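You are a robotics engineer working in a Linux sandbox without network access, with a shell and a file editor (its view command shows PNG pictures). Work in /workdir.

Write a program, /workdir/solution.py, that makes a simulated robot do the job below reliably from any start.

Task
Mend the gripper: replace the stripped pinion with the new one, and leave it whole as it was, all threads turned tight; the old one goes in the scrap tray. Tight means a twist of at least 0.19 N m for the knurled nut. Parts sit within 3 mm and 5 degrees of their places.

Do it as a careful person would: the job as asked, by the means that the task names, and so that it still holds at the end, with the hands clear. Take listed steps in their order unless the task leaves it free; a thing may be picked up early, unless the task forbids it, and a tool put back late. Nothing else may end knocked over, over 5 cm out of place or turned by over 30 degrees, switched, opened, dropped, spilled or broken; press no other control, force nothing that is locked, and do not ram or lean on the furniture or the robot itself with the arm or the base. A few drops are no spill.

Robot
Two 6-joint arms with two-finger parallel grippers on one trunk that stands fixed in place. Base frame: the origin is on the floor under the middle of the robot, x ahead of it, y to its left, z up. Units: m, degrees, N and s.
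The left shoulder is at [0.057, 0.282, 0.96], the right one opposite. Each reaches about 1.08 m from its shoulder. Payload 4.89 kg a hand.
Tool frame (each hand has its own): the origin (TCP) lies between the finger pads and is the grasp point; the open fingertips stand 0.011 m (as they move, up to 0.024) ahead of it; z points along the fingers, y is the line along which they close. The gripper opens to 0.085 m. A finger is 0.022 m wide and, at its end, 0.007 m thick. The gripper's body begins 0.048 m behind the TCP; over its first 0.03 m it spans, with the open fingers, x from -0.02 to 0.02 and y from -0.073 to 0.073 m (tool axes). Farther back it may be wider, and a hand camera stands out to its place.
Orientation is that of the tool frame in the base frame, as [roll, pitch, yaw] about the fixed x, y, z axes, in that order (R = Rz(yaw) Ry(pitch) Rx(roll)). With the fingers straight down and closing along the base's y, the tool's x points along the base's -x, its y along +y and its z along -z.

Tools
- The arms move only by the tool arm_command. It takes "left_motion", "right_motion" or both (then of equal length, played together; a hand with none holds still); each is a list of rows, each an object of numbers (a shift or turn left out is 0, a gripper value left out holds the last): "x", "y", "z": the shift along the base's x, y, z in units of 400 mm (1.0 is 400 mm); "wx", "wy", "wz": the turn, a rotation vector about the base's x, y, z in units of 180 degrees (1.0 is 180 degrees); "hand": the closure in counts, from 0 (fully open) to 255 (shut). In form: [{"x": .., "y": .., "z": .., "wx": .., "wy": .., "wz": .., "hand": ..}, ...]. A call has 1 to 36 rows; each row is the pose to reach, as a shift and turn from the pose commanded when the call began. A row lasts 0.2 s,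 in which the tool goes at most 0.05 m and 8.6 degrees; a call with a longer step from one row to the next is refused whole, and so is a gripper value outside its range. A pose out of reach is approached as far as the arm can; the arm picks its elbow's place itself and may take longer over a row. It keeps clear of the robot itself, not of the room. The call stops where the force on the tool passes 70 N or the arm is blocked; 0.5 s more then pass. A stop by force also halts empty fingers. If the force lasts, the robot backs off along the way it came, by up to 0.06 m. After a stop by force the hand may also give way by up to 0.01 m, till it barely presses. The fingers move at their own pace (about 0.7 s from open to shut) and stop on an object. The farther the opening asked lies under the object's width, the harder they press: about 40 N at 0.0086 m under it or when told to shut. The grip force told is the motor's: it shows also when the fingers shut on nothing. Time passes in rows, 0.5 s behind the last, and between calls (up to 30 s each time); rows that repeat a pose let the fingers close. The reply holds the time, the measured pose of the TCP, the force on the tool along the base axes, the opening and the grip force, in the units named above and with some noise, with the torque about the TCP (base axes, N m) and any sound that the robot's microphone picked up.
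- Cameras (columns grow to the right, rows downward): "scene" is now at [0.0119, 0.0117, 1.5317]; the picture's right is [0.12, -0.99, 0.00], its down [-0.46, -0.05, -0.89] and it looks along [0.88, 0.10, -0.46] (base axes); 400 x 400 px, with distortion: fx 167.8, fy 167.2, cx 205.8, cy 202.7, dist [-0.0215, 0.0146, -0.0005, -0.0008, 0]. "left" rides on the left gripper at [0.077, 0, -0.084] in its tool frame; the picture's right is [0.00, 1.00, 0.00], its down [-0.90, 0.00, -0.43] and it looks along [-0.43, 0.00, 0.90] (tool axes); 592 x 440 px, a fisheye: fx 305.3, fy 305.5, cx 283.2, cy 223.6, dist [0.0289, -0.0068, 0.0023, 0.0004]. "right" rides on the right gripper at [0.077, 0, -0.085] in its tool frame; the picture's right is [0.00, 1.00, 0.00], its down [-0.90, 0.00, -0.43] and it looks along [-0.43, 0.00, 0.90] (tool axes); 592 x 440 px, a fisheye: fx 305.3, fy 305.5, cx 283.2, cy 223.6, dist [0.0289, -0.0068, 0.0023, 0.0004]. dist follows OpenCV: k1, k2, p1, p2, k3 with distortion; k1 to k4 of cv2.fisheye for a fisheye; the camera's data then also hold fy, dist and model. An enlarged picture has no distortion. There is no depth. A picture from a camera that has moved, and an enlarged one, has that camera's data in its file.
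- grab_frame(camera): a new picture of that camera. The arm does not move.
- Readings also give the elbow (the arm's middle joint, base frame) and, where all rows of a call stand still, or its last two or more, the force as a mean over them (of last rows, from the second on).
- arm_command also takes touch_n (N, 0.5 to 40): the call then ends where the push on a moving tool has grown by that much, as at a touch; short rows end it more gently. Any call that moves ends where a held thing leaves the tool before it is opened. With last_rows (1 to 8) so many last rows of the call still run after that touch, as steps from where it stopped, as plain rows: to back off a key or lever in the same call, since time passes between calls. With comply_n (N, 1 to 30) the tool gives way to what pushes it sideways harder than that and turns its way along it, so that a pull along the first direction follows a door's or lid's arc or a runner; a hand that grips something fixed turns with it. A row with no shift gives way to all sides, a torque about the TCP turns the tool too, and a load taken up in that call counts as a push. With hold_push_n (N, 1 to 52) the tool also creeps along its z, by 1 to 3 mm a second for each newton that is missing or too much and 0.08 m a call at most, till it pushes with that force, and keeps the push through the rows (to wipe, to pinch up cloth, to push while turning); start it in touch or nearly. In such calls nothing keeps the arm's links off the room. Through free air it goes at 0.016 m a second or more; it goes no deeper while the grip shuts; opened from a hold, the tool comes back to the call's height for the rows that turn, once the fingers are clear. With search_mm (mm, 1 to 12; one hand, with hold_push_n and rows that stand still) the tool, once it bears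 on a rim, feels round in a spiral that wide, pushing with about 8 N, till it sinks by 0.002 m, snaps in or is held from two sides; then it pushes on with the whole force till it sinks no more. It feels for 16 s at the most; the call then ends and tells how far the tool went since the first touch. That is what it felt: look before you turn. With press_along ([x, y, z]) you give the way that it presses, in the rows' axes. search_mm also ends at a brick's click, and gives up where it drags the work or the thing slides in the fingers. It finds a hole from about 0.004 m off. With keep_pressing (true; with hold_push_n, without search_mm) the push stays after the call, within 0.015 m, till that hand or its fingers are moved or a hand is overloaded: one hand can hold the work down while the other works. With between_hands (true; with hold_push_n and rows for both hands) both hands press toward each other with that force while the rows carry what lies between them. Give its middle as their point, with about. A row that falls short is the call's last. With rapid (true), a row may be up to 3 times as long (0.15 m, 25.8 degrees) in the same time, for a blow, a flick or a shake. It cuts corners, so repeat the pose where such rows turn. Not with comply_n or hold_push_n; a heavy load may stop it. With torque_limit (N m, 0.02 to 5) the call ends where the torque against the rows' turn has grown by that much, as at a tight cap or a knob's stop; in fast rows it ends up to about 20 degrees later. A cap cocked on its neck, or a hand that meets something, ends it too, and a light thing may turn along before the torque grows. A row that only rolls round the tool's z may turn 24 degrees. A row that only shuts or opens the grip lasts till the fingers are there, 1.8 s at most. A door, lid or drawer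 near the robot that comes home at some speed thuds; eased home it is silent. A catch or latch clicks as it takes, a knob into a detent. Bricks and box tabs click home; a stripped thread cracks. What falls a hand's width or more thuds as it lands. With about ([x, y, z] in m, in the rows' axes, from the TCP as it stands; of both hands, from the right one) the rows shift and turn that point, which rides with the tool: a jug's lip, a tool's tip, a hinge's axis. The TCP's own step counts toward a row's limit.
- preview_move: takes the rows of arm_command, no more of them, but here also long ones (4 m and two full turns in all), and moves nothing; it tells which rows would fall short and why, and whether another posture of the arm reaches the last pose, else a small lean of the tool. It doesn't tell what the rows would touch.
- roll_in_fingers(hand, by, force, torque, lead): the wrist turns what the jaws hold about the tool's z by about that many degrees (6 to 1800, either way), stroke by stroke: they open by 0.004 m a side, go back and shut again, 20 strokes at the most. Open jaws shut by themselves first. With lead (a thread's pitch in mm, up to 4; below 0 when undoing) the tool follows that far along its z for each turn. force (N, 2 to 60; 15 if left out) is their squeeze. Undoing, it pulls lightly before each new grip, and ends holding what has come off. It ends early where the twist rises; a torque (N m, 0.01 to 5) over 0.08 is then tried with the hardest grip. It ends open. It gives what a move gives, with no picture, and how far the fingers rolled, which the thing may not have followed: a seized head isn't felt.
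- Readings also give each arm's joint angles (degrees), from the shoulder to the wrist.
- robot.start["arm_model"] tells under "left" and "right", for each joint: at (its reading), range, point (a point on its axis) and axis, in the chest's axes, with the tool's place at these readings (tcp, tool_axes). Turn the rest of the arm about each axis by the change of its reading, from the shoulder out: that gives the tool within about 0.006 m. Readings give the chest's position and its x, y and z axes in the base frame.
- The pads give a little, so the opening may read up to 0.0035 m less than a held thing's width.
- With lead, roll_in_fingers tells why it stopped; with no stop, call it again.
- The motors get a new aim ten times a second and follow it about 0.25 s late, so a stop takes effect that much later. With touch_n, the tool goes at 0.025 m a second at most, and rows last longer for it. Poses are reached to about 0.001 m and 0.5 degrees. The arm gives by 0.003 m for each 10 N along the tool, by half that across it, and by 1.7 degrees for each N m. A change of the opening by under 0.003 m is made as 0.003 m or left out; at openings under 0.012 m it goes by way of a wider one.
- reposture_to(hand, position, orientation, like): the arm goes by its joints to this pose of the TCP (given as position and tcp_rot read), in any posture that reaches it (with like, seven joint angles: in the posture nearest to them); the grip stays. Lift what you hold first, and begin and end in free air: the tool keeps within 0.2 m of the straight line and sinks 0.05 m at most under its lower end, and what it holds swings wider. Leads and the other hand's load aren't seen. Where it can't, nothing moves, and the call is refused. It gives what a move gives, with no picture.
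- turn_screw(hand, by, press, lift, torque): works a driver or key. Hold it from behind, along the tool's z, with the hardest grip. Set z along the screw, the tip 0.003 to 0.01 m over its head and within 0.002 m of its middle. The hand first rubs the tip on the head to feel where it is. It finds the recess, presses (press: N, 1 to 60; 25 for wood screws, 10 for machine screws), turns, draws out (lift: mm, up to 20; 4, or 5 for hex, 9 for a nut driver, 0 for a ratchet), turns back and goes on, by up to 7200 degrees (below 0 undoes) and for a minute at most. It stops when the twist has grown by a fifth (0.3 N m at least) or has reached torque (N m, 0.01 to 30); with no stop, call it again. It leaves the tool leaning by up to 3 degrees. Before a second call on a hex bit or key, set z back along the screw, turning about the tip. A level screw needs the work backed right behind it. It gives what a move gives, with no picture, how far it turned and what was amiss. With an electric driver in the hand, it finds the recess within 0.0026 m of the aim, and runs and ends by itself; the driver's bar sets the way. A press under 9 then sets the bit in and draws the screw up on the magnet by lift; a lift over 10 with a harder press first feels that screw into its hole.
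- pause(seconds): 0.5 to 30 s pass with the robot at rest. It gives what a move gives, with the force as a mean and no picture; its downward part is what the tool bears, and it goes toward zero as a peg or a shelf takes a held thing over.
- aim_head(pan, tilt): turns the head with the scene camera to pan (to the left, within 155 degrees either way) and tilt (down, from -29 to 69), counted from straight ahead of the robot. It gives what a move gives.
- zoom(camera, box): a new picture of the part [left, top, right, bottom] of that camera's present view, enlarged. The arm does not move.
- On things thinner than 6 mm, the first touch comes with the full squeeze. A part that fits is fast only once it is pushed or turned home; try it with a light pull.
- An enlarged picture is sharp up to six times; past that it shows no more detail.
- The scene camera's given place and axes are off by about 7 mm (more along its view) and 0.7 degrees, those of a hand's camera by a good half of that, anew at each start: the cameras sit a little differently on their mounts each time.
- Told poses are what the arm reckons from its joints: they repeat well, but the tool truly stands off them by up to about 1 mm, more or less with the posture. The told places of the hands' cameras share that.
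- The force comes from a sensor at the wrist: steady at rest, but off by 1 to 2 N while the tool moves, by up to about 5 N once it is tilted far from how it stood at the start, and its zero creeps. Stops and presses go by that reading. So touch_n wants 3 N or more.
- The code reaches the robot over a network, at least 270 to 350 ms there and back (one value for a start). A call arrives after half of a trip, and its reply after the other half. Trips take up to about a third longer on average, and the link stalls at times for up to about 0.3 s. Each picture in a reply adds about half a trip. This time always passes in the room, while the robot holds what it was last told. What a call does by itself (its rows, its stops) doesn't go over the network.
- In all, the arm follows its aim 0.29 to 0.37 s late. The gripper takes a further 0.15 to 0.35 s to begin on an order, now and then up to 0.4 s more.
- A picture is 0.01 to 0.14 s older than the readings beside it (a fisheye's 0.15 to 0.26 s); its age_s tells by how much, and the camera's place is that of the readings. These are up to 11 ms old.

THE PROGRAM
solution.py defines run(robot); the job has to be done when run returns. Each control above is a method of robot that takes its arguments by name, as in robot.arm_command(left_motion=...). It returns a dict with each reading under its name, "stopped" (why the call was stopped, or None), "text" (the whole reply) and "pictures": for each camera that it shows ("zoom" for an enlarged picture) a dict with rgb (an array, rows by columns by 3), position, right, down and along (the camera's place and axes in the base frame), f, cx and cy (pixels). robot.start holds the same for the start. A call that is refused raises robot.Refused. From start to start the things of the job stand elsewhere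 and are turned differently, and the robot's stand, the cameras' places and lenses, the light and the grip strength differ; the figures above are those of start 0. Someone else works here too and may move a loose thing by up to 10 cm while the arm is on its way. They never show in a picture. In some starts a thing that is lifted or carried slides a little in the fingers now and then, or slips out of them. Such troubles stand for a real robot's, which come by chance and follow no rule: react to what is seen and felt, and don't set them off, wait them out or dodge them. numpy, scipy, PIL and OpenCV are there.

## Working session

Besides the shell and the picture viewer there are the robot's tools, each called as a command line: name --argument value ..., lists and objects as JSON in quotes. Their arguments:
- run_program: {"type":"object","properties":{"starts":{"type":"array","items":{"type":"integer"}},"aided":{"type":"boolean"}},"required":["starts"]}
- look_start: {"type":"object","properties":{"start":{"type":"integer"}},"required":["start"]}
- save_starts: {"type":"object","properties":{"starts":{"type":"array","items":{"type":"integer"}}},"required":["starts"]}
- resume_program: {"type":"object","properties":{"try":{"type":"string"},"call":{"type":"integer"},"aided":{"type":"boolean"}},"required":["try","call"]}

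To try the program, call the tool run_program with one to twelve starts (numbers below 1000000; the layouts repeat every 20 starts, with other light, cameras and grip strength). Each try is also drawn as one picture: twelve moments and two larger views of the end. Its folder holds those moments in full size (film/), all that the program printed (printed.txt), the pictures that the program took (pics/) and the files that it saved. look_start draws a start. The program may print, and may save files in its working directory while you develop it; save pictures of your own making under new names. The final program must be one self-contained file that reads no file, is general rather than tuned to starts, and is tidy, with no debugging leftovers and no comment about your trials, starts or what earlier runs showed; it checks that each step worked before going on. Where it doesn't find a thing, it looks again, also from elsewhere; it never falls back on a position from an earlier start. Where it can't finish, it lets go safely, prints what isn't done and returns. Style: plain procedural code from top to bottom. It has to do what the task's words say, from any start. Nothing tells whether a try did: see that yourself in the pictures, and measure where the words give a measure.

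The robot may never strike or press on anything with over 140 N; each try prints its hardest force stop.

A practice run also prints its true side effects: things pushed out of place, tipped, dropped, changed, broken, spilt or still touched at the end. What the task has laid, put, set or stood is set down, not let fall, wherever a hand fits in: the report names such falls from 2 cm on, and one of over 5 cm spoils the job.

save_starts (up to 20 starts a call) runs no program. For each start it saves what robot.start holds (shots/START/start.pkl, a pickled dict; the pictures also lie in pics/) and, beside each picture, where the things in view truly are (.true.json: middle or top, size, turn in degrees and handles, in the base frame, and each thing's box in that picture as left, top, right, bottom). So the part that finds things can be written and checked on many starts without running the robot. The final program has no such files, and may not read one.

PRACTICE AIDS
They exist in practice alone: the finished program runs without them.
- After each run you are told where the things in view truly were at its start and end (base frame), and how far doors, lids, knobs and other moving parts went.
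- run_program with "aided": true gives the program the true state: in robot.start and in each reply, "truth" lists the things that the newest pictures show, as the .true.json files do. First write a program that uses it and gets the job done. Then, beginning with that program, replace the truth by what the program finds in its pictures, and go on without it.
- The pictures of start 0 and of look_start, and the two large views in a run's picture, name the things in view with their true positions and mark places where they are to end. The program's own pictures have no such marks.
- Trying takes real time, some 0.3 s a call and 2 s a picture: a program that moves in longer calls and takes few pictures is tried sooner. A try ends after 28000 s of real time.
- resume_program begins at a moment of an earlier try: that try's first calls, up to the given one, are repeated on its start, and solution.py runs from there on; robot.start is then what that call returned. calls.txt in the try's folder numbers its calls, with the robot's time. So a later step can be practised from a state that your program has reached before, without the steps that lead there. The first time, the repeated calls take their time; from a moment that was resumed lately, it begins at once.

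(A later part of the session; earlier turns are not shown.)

run_program --starts '[260,261,262,263,264,265,266,267,268,269,270,271]'

```text
start 260: the program ran to its end; ended at 807 s after 361 calls; force stops 0; side effects: none; picture: runs/049_start260/film.png
truly, at the start (base frame, m): rack jaw middle [0.87, 0.04, 0.817], turned 90.0 degrees; new pinion middle [0.811, -0.096, 0.754], turned -94.0 degrees; shaft bracket middle [0.877, 0.05, 0.823], turned -90.0 degrees; grip scrap top [0.877, 0.24, 0.744], turned -90.0 degrees; motor driver middle [0.822, 0.425, 0.758], turned -90.0 degrees; planet gear middle [0.827, -0.267, 0.755], turned -90.0 degrees; scrap tray middle [0.877, 0.24, 0.749], turned -90.0 degrees; range sensor middle [0.892, 0.38, 0.763], turned -90.0 degrees; spares tray middle [0.811, -0.096, 0.749], turned -94.0 degrees
truly, at the end (base frame, m): rack jaw middle [0.884, 0.061, 0.817], turned -90.0 degrees; rack jaw middle [0.87, 0.04, 0.817], turned 90.0 degrees; new pinion middle [0.877, 0.05, 0.795], turned 179.0 degrees; brass collar middle [0.877, 0.05, 0.811], turned -90.0 degrees; shaft bracket middle [0.876, 0.051, 0.823], turned -90.0 degrees; knurled nut middle [0.836, 0.05, 0.83], turned 109.0 degrees; knurled nut middle [0.918, 0.05, 0.83], turned 104.0 degrees; stripped pinion middle [0.869, 0.233, 0.754], turned 77.0 degrees; grip scrap top [0.877, 0.24, 0.744], turned -90.0 degrees
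The gripper is mended and the stripped pinion is in the scrap tray.

start 261: the program ran to its end; ended at 799 s after 362 calls; force stops 0; side effects: none; picture: runs/049_start261/film.png
truly, at the start (base frame, m): rack jaw middle [0.784, 0.06, 0.817], turned -90.0 degrees; rack jaw middle [0.77, 0.04, 0.817], turned 90.0 degrees; new pinion middle [0.766, -0.104, 0.754], turned -86.0 degrees; shaft bracket middle [0.777, 0.05, 0.823], turned -90.0 degrees; knurled nut middle [0.736, 0.05, 0.83], turned -90.0 degrees; knurled nut middle [0.818, 0.05, 0.83], turned -90.0 degrees; stripped pinion middle [0.777, 0.049, 0.795], turned 0.0 degrees; grip scrap top [0.777, 0.24, 0.744], turned -90.0 degrees; planet gear middle [0.727, -0.267, 0.755], turned -90.0 degrees; spares tray middle [0.766, -0.104, 0.749], turned -86.0 degrees; planet gear middle [0.807, -0.267, 0.755], turned -90.0 degrees; motor driver middle [0.722, 0.425, 0.758], turned -90.0 degrees; ring gear board middle [0.807, -0.365, 0.744], turned -90.0 degrees; range sensor middle [0.792, 0.38, 0.763], turned -90.0 degrees; planet gear middle [0.887, -0.267, 0.755], turned -90.0 degrees; gripper body middle [0.777, 0.05, 0.785], turned -90.0 degrees
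truly, at the end (base frame, m): rack jaw middle [0.784, 0.06, 0.817], turned -90.0 degrees; rack jaw middle [0.77, 0.039, 0.817], turned 90.0 degrees; new pinion middle [0.777, 0.05, 0.795], turned -179.0 degrees; shaft bracket middle [0.778, 0.05, 0.823], turned -90.0 degrees; knurled nut middle [0.736, 0.05, 0.83], turned 104.0 degrees; knurled nut middle [0.818, 0.05, 0.83], turned 106.0 degrees; stripped pinion middle [0.767, 0.231, 0.754], turned 108.0 degrees; grip scrap top [0.777, 0.24, 0.744], turned -90.0 degrees; hand knob middle [0.72, -0.465, 0.758], turned 0.0 degrees; motor driver middle [0.722, 0.425, 0.758], turned -90.0 degrees
The gripper is mended and the stripped pinion is in the scrap tray.

start 262: the program ran to its end; ended at 787 s after 364 calls; force stops 0; side effects: none; picture: runs/049_start262/film.png
truly, at the start (base frame, m): rack jaw middle [0.734, 0.06, 0.817], turned -90.0 degrees; rack jaw middle [0.72, 0.04, 0.817], turned 90.0 degrees; new pinion middle [0.726, -0.148, 0.754], turned -91.0 degrees; shaft bracket middle [0.727, 0.05, 0.823], turned -90.0 degrees; knurled nut middle [0.686, 0.05, 0.83], turned -90.0 degrees; knurled nut middle [0.768, 0.05, 0.83], turned -90.0 degrees; stripped pinion middle [0.727, 0.049, 0.795], turned 0.0 degrees; grip scrap top [0.727, 0.24, 0.744], turned -90.0 degrees; motor driver middle [0.672, 0.425, 0.758], turned -90.0 degrees; range sensor middle [0.742, 0.38, 0.763], turned -90.0 degrees; planet gear middle [0.677, -0.267, 0.755], turned -90.0 degrees; scrap tray middle [0.727, 0.24, 0.749], turned -90.0 degrees; control board middle [0.687, 0.495, 0.758], turned -90.0 degrees; spares tray middle [0.726, -0.148, 0.749], turned -91.0 degrees; beacon middle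 [0.757, 0.47, 0.762], turned -90.0 degrees; module board middle [0.757, 0.47, 0.744], turned -90.0 degrees
truly, at the end (base frame, m): rack jaw middle [0.734, 0.06, 0.817], turned -90.0 degrees; rack jaw middle [0.72, 0.04, 0.817], turned 90.0 degrees; new pinion middle [0.727, 0.05, 0.795], turned 179.0 degrees; shaft bracket middle [0.728, 0.05, 0.823], turned -90.0 degrees; knurled nut middle [0.686, 0.05, 0.83], turned 110.0 degrees; knurled nut middle [0.768, 0.05, 0.83], turned 107.0 degrees; stripped pinion middle [0.717, 0.233, 0.754], turned 74.0 degrees; grip scrap top [0.727, 0.24, 0.744], turned -90.0 degrees; hand knob middle [0.67, -0.465, 0.758], turned 0.0 degrees; motor driver middle [0.672, 0.425, 0.758], turned -90.0 degrees; control board middle [0.687, 0.495, 0.758], turned -90.0 degrees; battery pack middle [0.692, 0.57, 0.758], turned -90.0 degrees
The gripper is mended and the stripped pinion is in the scrap tray.

start 263: the program ran to its end; ended at 842 s after 366 calls; force stops 0; side effects: none; picture: runs/049_start263/film.png
truly, at the start (base frame, m): rack jaw middle [0.784, 0.06, 0.817], turned -90.0 degrees; rack jaw middle [0.77, 0.04, 0.817], turned 90.0 degrees; new pinion middle [0.734, -0.11, 0.754], turned -70.0 degrees; shaft bracket middle [0.777, 0.05, 0.823], turned -90.0 degrees; knurled nut middle [0.736, 0.05, 0.83], turned -90.0 degrees; knurled nut middle [0.818, 0.05, 0.83], turned -90.0 degrees; stripped pinion middle [0.777, 0.049, 0.795], turned 0.0 degrees; grip scrap top [0.777, 0.24, 0.744], turned -90.0 degrees; planet gear middle [0.727, -0.267, 0.755], turned -90.0 degrees; planet gear middle [0.807, -0.267, 0.755], turned -90.0 degrees; ring gear board middle [0.807, -0.365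, 0.744], turned -90.0 degrees; spares tray middle [0.734, -0.11, 0.749], turned -70.0 degrees; hand knob middle [0.72, -0.465, 0.758], turned 0.0 degrees; planet gear middle [0.887, -0.267, 0.755], turned -90.0 degrees; ring gear middle [0.835, -0.412, 0.755], turned -90.0 degrees; motor driver middle [0.722, 0.425, 0.758], turned -90.0 degrees
truly, at the end (base frame, m): rack jaw middle [0.784, 0.061, 0.817], turned -90.0 degrees; rack jaw middle [0.77, 0.04, 0.817], turned 90.0 degrees; new pinion middle [0.777, 0.05, 0.795], turned -155.0 degrees; shaft bracket middle [0.777, 0.05, 0.823], turned -90.0 degrees; knurled nut middle [0.736, 0.05, 0.83], turned 97.0 degrees; knurled nut middle [0.818, 0.05, 0.83], turned 97.0 degrees; stripped pinion middle [0.768, 0.232, 0.754], turned 75.0 degrees; grip scrap top [0.777, 0.24, 0.744], turned -90.0 degrees; hand knob middle [0.72, -0.465, 0.758], turned 0.0 degrees; motor driver middle [0.722, 0.425, 0.758], turned -90.0 degrees
The gripper is mended and the stripped pinion is in the scrap tray.

start 264: the program ran to its end; ended at 881 s after 385 calls; force stops 0; side effects: none; picture: runs/049_start264/film.png
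truly, at the start (base frame, m): rack jaw middle [0.784, -0.09, 0.817], turned -90.0 degrees; rack jaw middle [0.77, -0.11, 0.817], turned 90.0 degrees; new pinion middle [0.74, -0.308, 0.754], turned -89.0 degrees; shaft bracket middle [0.777, -0.1, 0.823], turned -90.0 degrees; knurled nut middle [0.736, -0.1, 0.83], turned -90.0 degrees; knurled nut middle [0.818, -0.1, 0.83], turned -90.0 degrees; stripped pinion middle [0.777, -0.101, 0.795], turned 0.0 degrees; grip scrap top [0.777, 0.09, 0.744], turned -90.0 degrees; planet gear middle [0.727, -0.417, 0.755], turned -90.0 degrees; motor driver middle [0.722, 0.275, 0.758], turned -90.0 degrees; spares tray middle [0.74, -0.308, 0.749], turned -89.0 degrees; planet gear middle [0.807, -0.417, 0.755], turned -90.0 degrees; range sensor middle [0.792, 0.23, 0.763], turned -90.0 degrees; scrap tray middle [0.777, 0.09, 0.749], turned -90.0 degrees; control board middle [0.737, 0.345, 0.758], turned -90.0 degrees; planet gear middle [0.887, -0.417, 0.755], turned -90.0 degrees
truly, at the end (base frame, m): rack jaw middle [0.784, -0.09, 0.817], turned -90.0 degrees; rack jaw middle [0.77, -0.11, 0.817], turned 90.0 degrees; new pinion middle [0.777, -0.1, 0.795], turned -1.0 degrees; brass collar middle [0.777, -0.1, 0.811], turned -70.0 degrees; shaft bracket middle [0.776, -0.1, 0.823], turned -90.0 degrees; knurled nut middle [0.736, -0.1, 0.83], turned 74.0 degrees; knurled nut middle [0.818, -0.1, 0.83], turned 83.0 degrees; stripped pinion middle [0.765, 0.08, 0.754], turned -41.0 degrees; grip scrap top [0.777, 0.09, 0.744], turned -90.0 degrees; planet gear middle [0.727, -0.417, 0.755], turned -90.0 degrees
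Trying again: the fingers missed the collar.
The gripper is mended and the stripped pinion is in the scrap tray.

start 265: the program ran to its end; ended at 862 s after 370 calls; force stops 0; side effects: none; picture: runs/049_start265/film.png
truly, at the start (base frame, m): rack jaw middle [0.784, -0.09, 0.817], turned -90.0 degrees; rack jaw middle [0.77, -0.11, 0.817], turned 90.0 degrees; new pinion middle [0.766, -0.264, 0.754], turned -91.0 degrees; shaft bracket middle [0.777, -0.1, 0.823], turned -90.0 degrees; knurled nut middle [0.736, -0.1, 0.83], turned -90.0 degrees; knurled nut middle [0.818, -0.1, 0.83], turned -90.0 degrees; stripped pinion middle [0.777, -0.101, 0.795], turned 0.0 degrees; grip scrap top [0.777, 0.09, 0.744], turned -90.0 degrees; motor driver middle [0.722, 0.275, 0.758], turned -90.0 degrees; range sensor middle [0.792, 0.23, 0.763], turned -90.0 degrees; scrap tray middle [0.777, 0.09, 0.749], turned -90.0 degrees; control board middle [0.737, 0.345, 0.758], turned -90.0 degrees; beacon middle [0.807, 0.32, 0.762], turned -90.0 degrees; planet gear middle [0.727, -0.417, 0.755], turned -90.0 degrees; module board middle [0.807, 0.32, 0.744], turned -90.0 degrees; battery pack middle [0.742, 0.42, 0.758], turned -90.0 degrees
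truly, at the end (base frame, m): rack jaw middle [0.784, -0.089, 0.817], turned -90.0 degrees; rack jaw middle [0.77, -0.111, 0.817], turned 91.0 degrees; new pinion middle [0.777, -0.1, 0.795], turned 0.0 degrees; brass collar middle [0.777, -0.1, 0.811], turned -90.0 degrees; shaft bracket middle [0.778, -0.101, 0.823], turned -90.0 degrees; knurled nut middle [0.736, -0.1, 0.83], turned 71.0 degrees; knurled nut middle [0.818, -0.1, 0.83], turned 96.0 degrees; stripped pinion middle [0.765, 0.081, 0.754], turned -54.0 degrees; grip scrap top [0.777, 0.09, 0.744], turned -90.0 degrees; planet gear middle [0.727, -0.417, 0.755], turned -90.0 degrees
The gripper is mended and the stripped pinion is in the scrap tray.

start 266: the program ran to its end; ended at 939 s after 439 calls; force stops 0; side effects: none; picture: runs/049_start266/film.png
truly, at the start (base frame, m): rack jaw middle [0.784, 0.01, 0.817], turned -90.0 degrees; rack jaw middle [0.77, -0.01, 0.817], turned 90.0 degrees; new pinion middle [0.736, -0.168, 0.754], turned -93.0 degrees; shaft bracket middle [0.777, 0.0, 0.823], turned -90.0 degrees; knurled nut middle [0.736, 0.0, 0.83], turned -90.0 degrees; knurled nut middle [0.818, 0.0, 0.83], turned -90.0 degrees; stripped pinion middle [0.777, -0.001, 0.795], turned 0.0 degrees; grip scrap top [0.777, 0.19, 0.744], turned -90.0 degrees; motor driver middle [0.722, 0.375, 0.758], turned -90.0 degrees; range sensor middle [0.792, 0.33, 0.763], turned -90.0 degrees; spares tray middle [0.736, -0.168, 0.749], turned -93.0 degrees; scrap tray middle [0.777, 0.19, 0.749], turned -90.0 degrees; planet gear middle [0.727, -0.317, 0.755], turned -90.0 degrees; control board middle [0.737, 0.445, 0.758], turned -90.0 degrees; beacon middle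 [0.807, 0.42, 0.762], turned -90.0 degrees; module board middle [0.807, 0.42, 0.744], turned -90.0 degrees
truly, at the end (base frame, m): rack jaw middle [0.785, 0.01, 0.817], turned -90.0 degrees; rack jaw middle [0.77, -0.01, 0.817], turned 90.0 degrees; new pinion middle [0.777, 0.0, 0.795], turned -1.0 degrees; shaft bracket middle [0.777, 0.0, 0.823], turned -90.0 degrees; knurled nut middle [0.736, 0.0, 0.83], turned 82.0 degrees; knurled nut middle [0.818, 0.0, 0.83], turned 89.0 degrees; stripped pinion middle [0.764, 0.181, 0.754], turned -49.0 degrees; grip scrap top [0.777, 0.19, 0.744], turned -90.0 degrees; hand knob middle [0.72, -0.515, 0.758], turned 0.0 degrees
The gripper is mended and the stripped pinion is in the scrap tray.

start 267: the program ran to its end; ended at 794 s after 360 calls; force stops 0; side effects: none; picture: runs/049_start267/film.png
truly, at the start (base frame, m): rack jaw middle [0.834, -0.04, 0.817], turned -90.0 degrees; rack jaw middle [0.82, -0.06, 0.817], turned 90.0 degrees; new pinion middle [0.821, -0.228, 0.754], turned -106.0 degrees; shaft bracket middle [0.827, -0.05, 0.823], turned -90.0 degrees; knurled nut middle [0.786, -0.05, 0.83], turned -90.0 degrees; grip scrap top [0.827, 0.14, 0.744], turned -90.0 degrees; motor driver middle [0.772, 0.325, 0.758], turned -90.0 degrees; planet gear middle [0.777, -0.367, 0.755], turned -90.0 degrees; spares tray middle [0.821, -0.228, 0.749], turned -106.0 degrees; control board middle [0.787, 0.395, 0.758], turned -90.0 degrees; range sensor middle [0.842, 0.28, 0.763], turned -90.0 degrees; scrap tray middle [0.827, 0.14, 0.749], turned -90.0 degrees; planet gear middle [0.857, -0.367, 0.755], turned -90.0 degrees; beacon middle [0.857, 0.37, 0.762],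 turned -90.0 degrees; battery pack middle [0.792, 0.47, 0.758], turned -90.0 degrees; module board middle [0.857, 0.37, 0.744], turned -90.0 degrees
truly, at the end (base frame, m): rack jaw middle [0.834, -0.04, 0.817], turned -90.0 degrees; rack jaw middle [0.82, -0.061, 0.817], turned 90.0 degrees; new pinion middle [0.827, -0.05, 0.795], turned -25.0 degrees; brass collar middle [0.827, -0.051, 0.811], turned -89.0 degrees; shaft bracket middle [0.826, -0.05, 0.823], turned -90.0 degrees; knurled nut middle [0.786, -0.05, 0.83], turned 79.0 degrees; knurled nut middle [0.868, -0.05, 0.83], turned 83.0 degrees; stripped pinion middle [0.814, 0.131, 0.754], turned -54.0 degrees; grip scrap top [0.827, 0.14, 0.744], turned -90.0 degrees
The gripper is mended and the stripped pinion is in the scrap tray.

start 268: the program ran to its end; ended at 859 s after 362 calls; force stops 0; side effects: none; picture: runs/049_start268/film.png
truly, at the start (base frame, m): rack jaw middle [0.784, 0.11, 0.817], turned -90.0 degrees; rack jaw middle [0.77, 0.09, 0.817], turned 90.0 degrees; new pinion middle [0.759, -0.082, 0.754], turned -99.0 degrees; shaft bracket middle [0.777, 0.1, 0.823], turned -90.0 degrees; knurled nut middle [0.736, 0.1, 0.83], turned -90.0 degrees; knurled nut middle [0.818, 0.1, 0.83], turned -90.0 degrees; stripped pinion middle [0.777, 0.099, 0.795], turned 0.0 degrees; grip scrap top [0.777, 0.29, 0.744], turned -90.0 degrees; planet gear middle [0.727, -0.217, 0.755], turned -90.0 degrees; spares tray middle [0.759, -0.082, 0.749], turned -99.0 degrees; planet gear middle [0.807, -0.217, 0.755], turned -90.0 degrees; ring gear board middle [0.807, -0.315, 0.744], turned -90.0 degrees; hand knob middle [0.72, -0.415, 0.758], turned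 0.0 degrees; planet gear middle [0.887, -0.217, 0.755], turned -90.0 degrees; gripper body middle [0.777, 0.1, 0.785], turned -90.0 degrees; ring gear middle [0.835, -0.362, 0.755], turned -90.0 degrees
truly, at the end (base frame, m): rack jaw middle [0.784, 0.11, 0.817], turned -90.0 degrees; rack jaw middle [0.77, 0.09, 0.817], turned 90.0 degrees; new pinion middle [0.777, 0.1, 0.795], turned 153.0 degrees; brass collar middle [0.777, 0.1, 0.811], turned -67.0 degrees; shaft bracket middle [0.777, 0.1, 0.823], turned -90.0 degrees; knurled nut middle [0.736, 0.1, 0.83], turned 84.0 degrees; knurled nut middle [0.818, 0.1, 0.83], turned 71.0 degrees; stripped pinion middle [0.768, 0.283, 0.754], turned 100.0 degrees; grip scrap top [0.777, 0.29, 0.744], turned -90.0 degrees; motor driver middle [0.722, 0.475, 0.758], turned -90.0 degrees; hand knob middle [0.72, -0.415, 0.758], turned 0.0 degrees
The gripper is mended and the stripped pinion is in the scrap tray.

start 269: the program ran to its end; ended at 812 s after 366 calls; force stops 0; side effects: none; picture: runs/049_start269/film.png
truly, at the start (base frame, m): rack jaw middle [0.784, 0.06, 0.817], turned -90.0 degrees; rack jaw middle [0.77, 0.04, 0.817], turned 90.0 degrees; new pinion middle [0.728, -0.139, 0.754], turned -68.0 degrees; shaft bracket middle [0.777, 0.05, 0.823], turned -90.0 degrees; knurled nut middle [0.736, 0.05, 0.83], turned -90.0 degrees; knurled nut middle [0.818, 0.05, 0.83], turned -90.0 degrees; stripped pinion middle [0.777, 0.049, 0.795], turned 0.0 degrees; grip scrap top [0.777, 0.24, 0.744], turned -90.0 degrees; motor driver middle [0.722, 0.425, 0.758], turned -90.0 degrees; spares tray middle [0.728, -0.139, 0.749], turned -68.0 degrees; control board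 middle [0.737, 0.495, 0.758], turned -90.0 degrees; range sensor middle [0.792, 0.38, 0.763], turned -90.0 degrees; planet gear middle [0.727, -0.267, 0.755], turned -90.0 degrees; beacon middle [0.807, 0.47, 0.762], turned -90.0 degrees; battery pack middle [0.742, 0.57, 0.758], turned -90.0 degrees; module board middle [0.807, 0.47, 0.744], turned -90.0 degrees
truly, at the end (base frame, m): rack jaw middle [0.784, 0.06, 0.817], turned -90.0 degrees; rack jaw middle [0.77, 0.039, 0.817], turned 91.0 degrees; new pinion middle [0.776, 0.05, 0.795], turned -155.0 degrees; brass collar middle [0.777, 0.05, 0.811], turned -90.0 degrees; shaft bracket middle [0.777, 0.05, 0.823], turned -90.0 degrees; knurled nut middle [0.736, 0.05, 0.83], turned 104.0 degrees; knurled nut middle [0.818, 0.05, 0.83], turned 78.0 degrees; stripped pinion middle [0.768, 0.232, 0.754], turned 75.0 degrees; grip scrap top [0.777, 0.24, 0.744], turned -90.0 degrees; hand knob middle [0.72, -0.465, 0.758], turned 0.0 degrees; motor driver middle [0.722, 0.425, 0.758], turned -90.0 degrees
The gripper is mended and the stripped pinion is in the scrap tray.

start 270: the program ran to its end; ended at 903 s after 386 calls; force stops 0; side effects: none; picture: runs/049_start270/film.png
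truly, at the start (base frame, m): rack jaw middle [0.834, -0.04, 0.817], turned -90.0 degrees; rack jaw middle [0.82, -0.06, 0.817], turned 90.0 degrees; new pinion middle [0.801, -0.249, 0.754], turned -79.0 degrees; shaft bracket middle [0.827, -0.05, 0.823], turned -90.0 degrees; knurled nut middle [0.786, -0.05, 0.83], turned -90.0 degrees; knurled nut middle [0.868, -0.05, 0.83], turned -90.0 degrees; stripped pinion middle [0.827, -0.051, 0.795], turned 0.0 degrees; grip scrap top [0.827, 0.14, 0.744], turned -90.0 degrees; motor driver middle [0.772, 0.325, 0.758], turned -90.0 degrees; scrap tray middle [0.827, 0.14, 0.749], turned -90.0 degrees; range sensor middle [0.842, 0.28, 0.763], turned -90.0 degrees; control board middle [0.787, 0.395, 0.758], turned -90.0 degrees; beacon middle [0.857, 0.37, 0.762], turned -90.0 degrees; spares tray middle [0.801, -0.249, 0.749], turned -79.0 degrees; gripper body middle [0.827, -0.05, 0.785], turned -90.0 degrees; planet gear middle [0.777, -0.367, 0.755], turned -90.0 degrees
truly, at the end (base frame, m): rack jaw middle [0.834, -0.039, 0.817], turned -90.0 degrees; rack jaw middle [0.82, -0.061, 0.817], turned 90.0 degrees; new pinion middle [0.827, -0.05, 0.795], turned 29.0 degrees; brass collar middle [0.827, -0.051, 0.811], turned -90.0 degrees; shaft bracket middle [0.827, -0.05, 0.823], turned -90.0 degrees; knurled nut middle [0.786, -0.05, 0.83], turned 80.0 degrees; knurled nut middle [0.868, -0.05, 0.83], turned 67.0 degrees; stripped pinion middle [0.814, 0.131, 0.754], turned -54.0 degrees; grip scrap top [0.827, 0.14, 0.744], turned -90.0 degrees
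The gripper is mended and the stripped pinion is in the scrap tray.

start 271: the program ran to its end; ended at 897 s after 393 calls; force stops 0; side effects: none; picture: runs/049_start271/film.png
truly, at the start (base frame, m): rack jaw middle [0.834, 0.11, 0.817], turned -90.0 degrees; rack jaw middle [0.82, 0.09, 0.817], turned 90.0 degrees; new pinion middle [0.753, -0.054, 0.754], turned -94.0 degrees; shaft bracket middle [0.827, 0.1, 0.823], turned -90.0 degrees; knurled nut middle [0.786, 0.1, 0.83], turned -90.0 degrees; grip scrap top [0.827, 0.29, 0.744], turned -90.0 degrees; spares tray middle [0.753, -0.054, 0.749], turned -94.0 degrees; planet gear middle [0.777, -0.217, 0.755], turned -90.0 degrees; motor driver middle [0.772, 0.475, 0.758], turned -90.0 degrees; scrap tray middle [0.827, 0.29, 0.749], turned -90.0 degrees; range sensor middle [0.842, 0.43, 0.763], turned -90.0 degrees; gripper body middle [0.827, 0.1, 0.785], turned -90.0 degrees; control board middle [0.787, 0.545, 0.758], turned -90.0 degrees; planet gear middle [0.857, -0.217, 0.755], turned -90.0 degrees
truly, at the end (base frame, m): rack jaw middle [0.834, 0.11, 0.817], turned -90.0 degrees; rack jaw middle [0.82, 0.09, 0.817], turned 90.0 degrees; new pinion middle [0.827, 0.1, 0.795], turned 180.0 degrees; brass collar middle [0.827, 0.1, 0.811], turned -97.0 degrees; shaft bracket middle [0.827, 0.1, 0.823], turned -90.0 degrees; knurled nut middle [0.786, 0.1, 0.83], turned 83.0 degrees; knurled nut middle [0.868, 0.1, 0.83], turned 87.0 degrees; stripped pinion middle [0.818, 0.281, 0.754], turned 79.0 degrees; grip scrap top [0.827, 0.29, 0.744], turned -90.0 degrees
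Trying again: the bracket slipped out of the fingers.
Trying again: the collar slipped out of the fingers.
The gripper is mended and the stripped pinion is in the scrap tray.
```

```bash
cd /workdir && ls && cat dev/build.sh && cat dev/sum.sh && dev/sum.sh 049 2>&1 | head -80
```

```text
__pycache__
dev
pics
runs
shots
solution.py
start0
tab.py
#!/bin/bash
# build.sh final | build.sh dev [extra files]
cd /workdir/dev
cat src/[1-9]*.py > main.py
if [ "$1" = final ]; then cp main.py ../solution.py; else shift; cat main.py wrap.py "$@" > ../solution.py; fi
python3 -m py_compile ../solution.py && python3 -m pyflakes main.py 2>/dev/null; wc -l main.py
#!/bin/bash
# probes per peg, mesh probes, tighten results, nut-top, force stops by touch
for r in /workdir/runs/$1*; do echo -n "${r##*start}: "; awk '/> onto_peg/{m=1;n=0} (m||k)&&/< probe/{n++} /(<|!) onto_peg/{m=0; printf "p%d ", n} /> mesh_with_racks/{k=1;n=0} k&&/ \. mesh_with_racks 33/{printf "ROCK "} k&&/ \. fit_part|! mesh/{k=0; printf "m%d ", n} /< tighten/{printf "t%s ", $NF} /< feel_nut_top/{printf "h%.1f ", $NF} /> search/{s++} /> examine/{e++} END{print "search", s, "exam", e}' $r/log.txt; done
260: h-0.0 p1 m1 p1 p1 p1 t0.33 h-0.1 p1 t0.31 h-0.1 search 1 exam 1
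261: h-0.1 p1 m1 p1 p1 p1 t0.4 h-0.0 p1 t0.3 h0.0 search 1 exam 1
262: h-0.4 p1 m1 p1 p1 p1 t0.3 h-0.1 p1 t0.31 h-0.1 search 1 exam 1
263: h0.2 p1 m1 p1 p1 p1 t0.3 h-0.2 p1 t0.29 h-0.0 search 1 exam 1
264: h-0.3 p1 m1 p1 p1 p1 t0.31 h-0.3 p1 t0.31 h-0.1 search 2 exam 2
265: h-0.2 p1 m1 p1 p1 p1 t0.31 h0.1 p1 t0.32 h0.1 search 1 exam 1
266: h0.5 p1 m24 p1 p1 p1 t0.39 h0.4 p1 t0.35 h0.1 search 1 exam 1
267: h-0.3 p1 m1 p1 p1 p1 t0.31 h-0.0 p1 t0.34 h-0.1 search 1 exam 1
268: h-0.5 p1 m1 p1 p1 p1 t0.38 h0.1 p1 t0.3 h0.3 search 1 exam 1
269: h0.1 p1 m2 p1 p1 p1 t0.31 h-0.3 p1 t0.31 h-0.1 search 1 exam 1
270: h0.1 p1 m1 p1 p1 p1 t0.35 h-0.0 p1 t0.35 h0.0 search 2 exam 3
271: h-0.1 p1 m1 p1 p1 p1 t0.3 h0.2 p1 t0.35 h0.1 search 2 exam 2
```

```bash
cd /workdir && cat dev/src/1_head.py dev/src/2*.py dev/src/3*.py
```

```text
"""Mend the model gripper: take it apart, swap the stripped pinion for the spare and build it up again.

Lengths are in mm and angles in degrees. A pose is a place and a matrix whose columns are its axes.
The hand's pose is that of the point between its fingertips, with z pointing back along the fingers.
A part's pose is that of the middle of its underside.
"""
from itertools import product

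import cv2
import numpy as np
from scipy.ndimage import gaussian_filter, maximum_filter
from scipy.spatial.transform import Rotation

UP = np.array([0.0, 0.0, 1.0])
LEVEL = np.eye(3)
FLIP = np.diag([-1.0, 1.0, -1.0])
HEADINGS = np.array(sorted(range(-180, 180, 15), key=abs))
FINGERTIP = 23.6
CAMERA_PLACE = np.array([-77.0, 0.0, 108.1])
CAMERA_AXES = np.array([[0.0, 1.0, 0.0], [0.9026, 0.0, 0.4305], [0.4305, 0.0, -0.9026]])
TABLE = 740.0   # the table's usual height; it is measured by touch
CLEAR = 135.0   # fingertips this far above the table pass over the model, with any part in them
REACH = 1020.0  # how far from the shoulder a leaning hand can work
STROKE = 336.0  # one sweep of the wrist
ARC = 12.0      # how far a deep grip on a nut can turn either way between the flanges
PROBE = 5.5     # how far a part is lowered to try whether it goes on
TIGHT = 0.19    # N m
SURE = 0.18     # a part that scores this much has been recognised; half of it will do for want of a better find

job = {}


class Mishap(Exception):
    """A step went wrong in a way that another attempt may put right."""


# ---------------------------------------------------------------- geometry

def turn(vector):
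    return Rotation.from_rotvec(vector, degrees=True).as_matrix()


def rz(angle):
    return turn([0, 0, angle])


def ry(angle):
    return turn([0, angle, 0])


def yaw_of(axes):
    return np.degrees(np.arctan2(axes[1, 0] - axes[0, 1], axes[0, 0] + axes[1, 1]))


def tilt_of(axes):
    return np.degrees(np.arccos(np.clip(axes[2, 2], -1, 1)))


def wrap(angle, period=360):
    return (angle + period / 2) % period - period / 2


def grid(xs, ys, z=0.0):
    x, y = np.meshgrid(xs, ys, indexing="ij")
    return np.stack([x, y, np.full(x.shape, float(z))], axis=-1)


def ring(radius, z, x=0.0, wall=False, count=40):
    """Edge samples of a level circle. A sample is a point, the edge's direction and the way it faces."""
    angles = np.linspace(0, 2 * np.pi, count, endpoint=False)
    out = np.c_[np.cos(angles), np.sin(angles), 0 * angles]
    return np.stack([radius * out + [x, 0, z], np.cross(UP, out), out if wall else 0 * out + UP], axis=1)


def line(start, end, count, facing=UP):
    way = np.subtract(end, start)
    share = (np.arange(count)[:, None] + 0.5) / count
    return np.stack([start + share * way, 0 * share + way / np.linalg.norm(way), 0 * share + facing], axis=1)


def put(edges, place, axes=LEVEL):
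    moved = edges @ axes.T
    moved[:, 0] += place
    return moved


def around(pieces, times):
    return np.concatenate([put(piece, 0, rz(360 * k / times)) for k in range(times) for piece in pieces])


# ---------------------------------------------------------------- the model gripper's parts

NUT = np.concatenate([ring(12.25, 14), ring(12.16, 5.75, wall=True), ring(3.3, 13.8, count=16)])
COLLAR = np.concatenate([ring(7.47, 9.85), ring(7.47, 0, wall=True), ring(4.0, 10.2, count=20)])
TEETH = around([line((12.2, s * 1.75, 9.8), (15.2, s * 1.2, 9.2), 3, (0.9, 0, 0.45)) for s in (-1, 1)]
               + [line((13, s * 1.72, 0.6), (15.4, s * 0.7, 0.6), 2, (1, 0, -0.2)) for s in (-1, 1)], 14)
PINION = np.concatenate([ring(8.95, 20.85), ring(4.0, 21, count=20), ring(9, 10, wall=True), TEETH])
FLANGE_EDGE = line((-24.5, 13.55, 13.1), (24.5, 13.55, 13.1), 16)
PLATE = around([ring(3.8, 6, count=7), line((-24.5, 16, 13.1), (24.5, 16, 13.1), 16), FLANGE_EDGE,
                line((27, 16, 6), (52, 16, 6), 8), line((27, -16, 6), (52, -16, 6), 8),
                line((51.9, -16, 0.7), (51.9, 16, 0.7), 12, (1, 0, 0)),
                line((-52, 16, 0.7), (52, 16, 0.7), 30, (0, 1, 0))], 2)
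BRACKET = np.concatenate([PLATE, around([ring(3.8, 6, 41, count=16), line((51.9, -16, 6), (51.9, 16, 6), 12)], 2)])
WHOLE = np.concatenate([put(PLATE, 77 * UP), around([put(NUT, (41, 0, 83))], 2)])
BLOCK = around([line((55.05, -62, 16.5), (55.05, 62, 16.5), 24), line((-52, 65.3, 16.5), (52, 65.3, 16.5), 20),
                line((30.3, -58, 51.3), (30.3, 58, 51.3), 16), line((-28, 61.8, 51.3), (28, 61.8, 51.3), 10),
                line((24.4, -26, 54.9), (24.4, 34, 54.9), 20), ring(2.95, 82, count=7)], 2)
POSTS = around([ring(7.04, 77.1, 41)], 2)

# Boxes that the block fills, each as its lowest and its highest corner; the other half is the same, turned round.
HALF_BLOCK = np.array([[(0, -65, 0), (55, 65, 17)], [(0, -62, 42), (30, 62, 52)], [(30, -12, 0), (52, 12, 24)],
                       [(34, -7, 0), (48, 7, 77)], [(38, -3, 77), (44, 3, 92)], [(-10, 39, 52), (8, 50, 112)]], float)
BLOCK_BOXES = np.concatenate([HALF_BLOCK, np.sort(HALF_BLOCK * [-1, -1, 1], axis=1)])

# seat: the part's place on the block. peg: the height at which it comes free. grip: the fingertips' height on it.
PARTS = {
    "near nut": dict(shape=NUT, seat=(-41, 0, 83), peg=91.5, size=(25, 25, 14), width=24.6, grip=5.5, colour="black"),
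    "far nut": dict(shape=NUT, seat=(41, 0, 83), peg=91.5, size=(25, 25, 14), width=24.6, grip=5.5, colour="black"),
    "bracket": dict(shape=BRACKET, seat=(0, 0, 77), peg=91.5, size=(104, 32, 13), width=31.8, grip=2.5, colour="gold"),
    "collar": dict(shape=COLLAR, seat=(0, 0, 65.8), peg=83, size=(15, 15, 10), width=14.4, grip=2.5, colour="gold"),
    "old pinion": dict(shape=PINION, seat=(0, 0, 44.7), peg=83, size=(31, 31, 21), width=17.3, grip=13, colour="brown"),
    "new pinion": dict(shape=PINION, seat=(0, 0, 44.7), peg=83, size=(31, 31, 21), width=17.3, grip=13, colour="ivory"),
}
# The round parts as stacks of drums, each with radius, bottom and top, and their bores' radii.
DRUMS = {"nut": ([(12.25, 5.75, 14), (7.2, 0, 5.75)], 3.3), "collar": ([(7.47, 0, 10)], 4),
         "pinion": ([(11.5, 0, 10), (9, 10, 21)], 3.5)}
GEAR = around([line((12, s * 1.75, z), (15.4, s * 0.7, z), 1) for s in (-1, 1) for z in (0.4, 9.6)]
              + [line((15.8, s * 0.5, 1), (15.8, s * 0.5, 9), 2) for s in (-1, 1)], 14)
KNURL = around([line((12.25, 0, 6.5), (12.25, 0, 13.2), 2)], 24)
PARKING = {"near nut": (-94, -45), "far nut": (-94, 5), "collar": (-94, 52), "bracket": (-75, 100),
           "old pinion": (-94, -45), "new pinion": (-94, -45)}
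TOOTH = 360 / 14
RACK_TOP = 55
JAW_GAP = 80
THREAD_START = 89

# Tones relative to the table's, as middle and spread of log red/green, log blue/green and log brightness.
COLOURS = {
    "table": ((0, 0, -0.15), (0.11, 0.13, 0.55)),
    "black": ((0.1, -0.03, -1.25), (0.2, 0.2, 0.45)),
    "gold": ((0.4, -1.15, -0.5), (0.25, 0.45, 0.8)),
    "brown": ((0.4, -0.55, -0.7), (0.18, 0.22, 0.7)),
    "ivory": ((0.11, -0.14, 0.05), (0.08, 0.09, 0.8)),
    "red": ((1.15, -0.2, -0.6), (0.45, 0.3, 0.8)),
    "green": ((-0.55, -0.55, -0.7), (0.35, 0.3, 0.9)),
}

# ---------------------------------------------------------------- pictures

def mounted(view, mount):
    """The view as seen by a hand camera that is shifted, tilted and scaled by mount from its drawing."""
    return dict(view, eye=view["tip"] + view["hand"] @ (CAMERA_PLACE + mount[:3]),
                axes=CAMERA_AXES @ turn([*mount[3:5], 0]) @ view["hand"].T, f=view["told f"] * (1 + mount[5] / 100))


def pixels(view, points):
    local = (points - view["eye"]) @ view["axes"].T
    return local[..., :2] / np.maximum(local[..., 2:], 1) * view["f"] + view["centre"]


def on_plane(view, pixel, point, normal=UP):
    way = np.append((pixel - view["centre"]) / view["f"], 1) @ view["axes"]
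    return view["eye"] + way * ((point - view["eye"]) @ normal) / (way @ normal)


def sample(image, spots):
    return cv2.remap(image, spots.astype(np.float32), None, cv2.INTER_LINEAR)


def blurred(view):
    if "blurred" not in view["cache"]:
        view["cache"]["blurred"] = cv2.GaussianBlur(view["rgb"].astype(np.float32), (0, 0), 1.4)
    return view["cache"]["blurred"]


def grain(view, sigma):
    """Directions of the picture's edges as doubled-angle vectors, of length near 1 on any clear edge."""
    if sigma not in view["cache"]:
        image = blurred(view)
        gx, gy = cv2.Sobel(image, -1, 1, 0, scale=0.125), cv2.Sobel(image, -1, 0, 1, scale=0.125)
        field = np.dstack([(gx * gx - gy * gy).sum(2), 2 * (gx * gy).sum(2)])
        power = (gx * gx + gy * gy).sum(2)
        noise = 4 * np.median(power) + 0.5 + image.mean(2) / 30
        field /= (np.sqrt(power * cv2.dilate(power, np.ones((5, 5)))) + noise)[..., None]
        view["cache"][sigma] = cv2.GaussianBlur(field, (0, 0), sigma)
    return view["cache"][sigma]


def behind_hand(view, points):
    """Which points the fingers, or the part that they hold, hide from the hand's camera."""
    eye, local = (view["eye"] - view["tip"]) @ view["hand"], (points - view["tip"]) @ view["hand"]
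    z = local[:, 2]
    x, y, _ = (eye + (local - eye) * eye[2] / (eye[2] - np.minimum(z, 0))[:, None]).T
    gap = np.abs(y) - view["width"] / 2
    fingers = (z < 0) & (x > -12) & (gap > -0.5) & (gap < 14 + np.clip(x, 0, 30))
    return fingers | (z < -20) & (x > -view["load"][0]) & (np.abs(y) < view["load"][1])


def trace(view, edges):
    """Where edge samples fall in a picture: pixels, normals, which of them can be seen, and pixels per mm."""
    spots, ahead = pixels(view, np.array([edges[:, 0], edges[:, 0] + 0.1 * edges[:, 1]]))
    normals = (ahead - spots) @ [[0, 1], [-1, 0]]
    normals /= np.linalg.norm(normals, axis=1, keepdims=True) + 1e-9
    sight = view["eye"] - edges[:, 0]
    distance = np.linalg.norm(sight, axis=1)
    inside = ((spots > 4) & (spots < np.array(view["rgb"].shape[1::-1]) - 5)).all(1)
    seen = inside & ((edges[:, 2] * sight).sum(1) > 0.15 * distance) & ~behind_hand(view, edges[:, 0])
    return spots, normals, seen, view["f"] / np.median(distance)


def agreement(view, edges, shifts, blur):
    """How well the picture's edges run along a shape's, for each of some shifts in pixels."""
    spots, normals, seen, scale = trace(view, edges)
    if seen.sum() < 8:
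        return np.zeros(len(shifts))
    field = sample(grain(view, max(round(blur * scale), 1)), shifts[:, None] + spots[seen])
    x, y = normals[seen].T
    return field.reshape(len(shifts), -1) @ np.c_[x * x - y * y, 2 * x * y].ravel().astype(np.float32) / seen.sum()


def slide(view, edges, radius):
    """Slide a shape's outline over the picture; returns the best score and the shift in pixels."""
    step = np.clip(radius / 16, 0.3, 1.2)
    steps = np.arange(-radius, radius + step / 2, step) * trace(view, edges)[3]
    shifts = grid(steps, steps)[..., :2].reshape(-1, 2)
    scores = agreement(view, edges, shifts, 0.6 * step)
    return scores.max(), shifts[scores.argmax()]


def match(view, edges, reach):
    """The picture's edge across each sample (pixel, normal in mm per pixel, weight) and the share that agree."""
    spots, normals, seen, scale = trace(view, edges)
    span = max(int(reach * scale), 3)
    steps = np.arange(-span - 2, span + 3)
    colours = sample(blurred(view), spots[:, None] + steps[:, None] * normals[:, None])
    before, after = colours[:, :-2], colours[:, 2:]
    strength = np.linalg.norm(after - before, axis=2) / np.sqrt((after + before).mean(2) / 50 + 0.4)
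    a, b, c = strength[:, :-2], strength[:, 1:-1], strength[:, 2:]
    merit = ((b >= a) & (b >= c)) * np.minimum(b, 8) * (1 - 0.7 * np.abs(steps[2:-2]) / span)
    best = np.arange(len(spots)), merit.argmax(1)
    offsets = (steps[2:-2] + np.clip(0.5 * (a - c) / np.minimum(a - 2 * b + c, -1e-6), -1, 1))[best]
    weights = seen * (merit[best] > 0) * np.clip((b[best] - 0.7) / 2, 0, 1)
    agree = ((weights > 0.2) & (np.abs(offsets) < max(0.25 * scale, 1.2))).sum() / max(seen.sum(), 20)
    return spots + offsets[:, None] * normals, normals / scale, weights, agree


def misses(pairs, found):
    return np.concatenate([((pixels(view, edges[:, 0]) - spots) * normals).sum(1)
                           for (view, edges), (spots, normals, _, _) in zip(pairs, found)])


def fit(scene, start, spread):
    """Fit the unknowns of scene(unknowns) -> [(view, edges)]; returns them and the share of edges that agree."""
    unknowns, spread = np.array(start, float), np.array(spread, float)
    for reach in (1.2, 0.8, 0.5, 0.5):
        found = [match(view, edges, reach) for view, edges in scene(unknowns)]
        weights = np.concatenate([entry[2] for entry in found]) ** 2
        errors = misses(scene(unknowns), found)
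        slopes = np.array([misses(scene(unknowns + 0.01 * nudge), found) - errors for nudge in np.diag(spread)]) * 100
        step = np.zeros(len(spread))
        for _ in range(8):
            weighted = slopes * weights / ((reach / 4) ** 2 + (errors + step @ slopes) ** 2)
            gradient = weighted @ errors + (unknowns - start) / spread
            step = -np.linalg.solve(weighted @ slopes.T + np.eye(len(spread)), gradient)
        unknowns = unknowns + step * spread
    return unknowns, np.mean([match(view, edges, 0.5)[3] for view, edges in scene(unknowns)])


def spot(view, shape, poses, radius):
    """The best of several guessed poses, each slid in its own level by up to radius; returns score, place and axes."""
    results = []
    for place, axes in poses:
        edges = put(shape, place, axes)
        score, shift = slide(view, edges, radius)
        middle = edges[:, 0].mean(0)
        results.append((score, place + on_plane(view, pixels(view, middle) + shift, middle, axes[:, 2]) - middle, axes))
    return max(results, key=lambda result: result[0])


def locate(view, shape, poses, radius, sink=0.0001, tilt=0.0001):
    """Spot a shape and fit its pose, with some freedom along its z and round its y; returns place, axes and quality."""
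    _, place, axes = spot(view, shape, poses, radius)

    def pose(x):
        return place + axes @ x[:3], axes @ ry(x[3]) @ rz(x[4])

    unknowns, quality = fit(lambda x: [(view, put(shape, *pose(x)))], np.zeros(5), [1, 1, sink, tilt, 1])
    return (*pose(unknowns), quality)


def outline(name, view, middle, axes):
    """The edges of a part in any attitude, as far as the part itself doesn't hide them from the view."""
    place = middle - PARTS[name]["size"][2] / 2 * axes[:, 2]
    if name == "bracket":
        return put(BRACKET[::2], place, axes)
    drums, bore = DRUMS[name.split()[-1]]
    sight = (view["eye"] - middle) @ axes / np.linalg.norm(view["eye"] - middle)
    side = np.cross(UP, sight) / np.hypot(*sight[:2])
    edges = [ring(bore, z, count=12) for z in (0, PARTS[name]["size"][2])]
    edges += [GEAR] * ("pinion" in name) + [KNURL] * ("nut" in name)
    for radius, bottom, top in drums:
        edges += [ring(radius, z, count=int(2.5 * radius)) for z in (bottom, top)]
        edges += [line(out * side + bottom * UP, out * side + top * UP, 5) for out in (-radius, radius)]
    edges = np.concatenate(edges)
    x, y, z = (edges[:, None, 0] + np.arange(1, 25, 1.5)[:, None] * sight).T
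    hidden = sum((np.hypot(x, y) < radius - 0.1) & (z > bottom + 0.4) & (z < top - 0.4)
                 for radius, bottom, top in drums)
    edges[:, 2] = np.outer(~hidden.any(0), sight)
    return put(edges, place, axes)


def best_poses(views, name, poses, floor, step, count):
    """Shift each guessed pose of a part through space to suit all views; returns score, middle and axes, best first."""
    steps = step * np.arange(-count, count + 1)
    offsets = np.concatenate([grid(steps, steps, 2 * z).reshape(-1, 3) for z in steps])
    results = []
    for middle, axes in poses:
        scores = np.zeros(len(offsets))
        for view in views:
            edges = outline(name, view, middle, axes)
            scores += agreement(view, edges, pixels(view, middle + offsets) - pixels(view, middle), 0.6 * step)
        scores[edges[:, 0, 2].min() + offsets[:, 2] < floor - 1.5 - step] = -1
        results.append((scores.max() / len(views), middle + offsets[scores.argmax()], axes))
    return sorted(results, key=lambda result: -result[0])


def any_pose(views, name, near, floor):
    """The pose of a part that lies in any attitude near a point and above a floor; returns score, middle and axes."""
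    if name == "bracket":
        attitudes = [rz(yaw) @ ry(pitch) @ turn([bank, 0, 0])
                     for yaw in range(-90, 90, 5) for pitch in range(-45, 46, 15) for bank in range(-40, 41, 20)]
    else:
        attitudes = [rz(yaw) @ ry(tilt) @ rz(spin) for tilt in range(0, 91 if name == "collar" else 181, 15)
                     for yaw in np.arange(0, 360, 15 / max(np.sin(np.radians(tilt)), 0.01))
                     for spin in (np.arange(0, TOOTH, 9) if "pinion" in name else [0])]
    results = best_poses(views, name, [(near, axes) for axes in attitudes], floor, 2.8 if name == "bracket" else 1.4, 6)
    for keep, size, step in ((30, 5, 0.9), (12, 3, 0.6), (6, 1.5, 0.4)):
        nudges = [turn(size * way) for way in (0 * UP, *LEVEL, *-LEVEL)]
        results = [best_poses(views, name, [(middle, axes @ nudge) for nudge in nudges], floor, step, 2)[0]
                   for _, middle, axes in results[:keep]]
        results.sort(key=lambda result: -result[0])
    return results[0]
```

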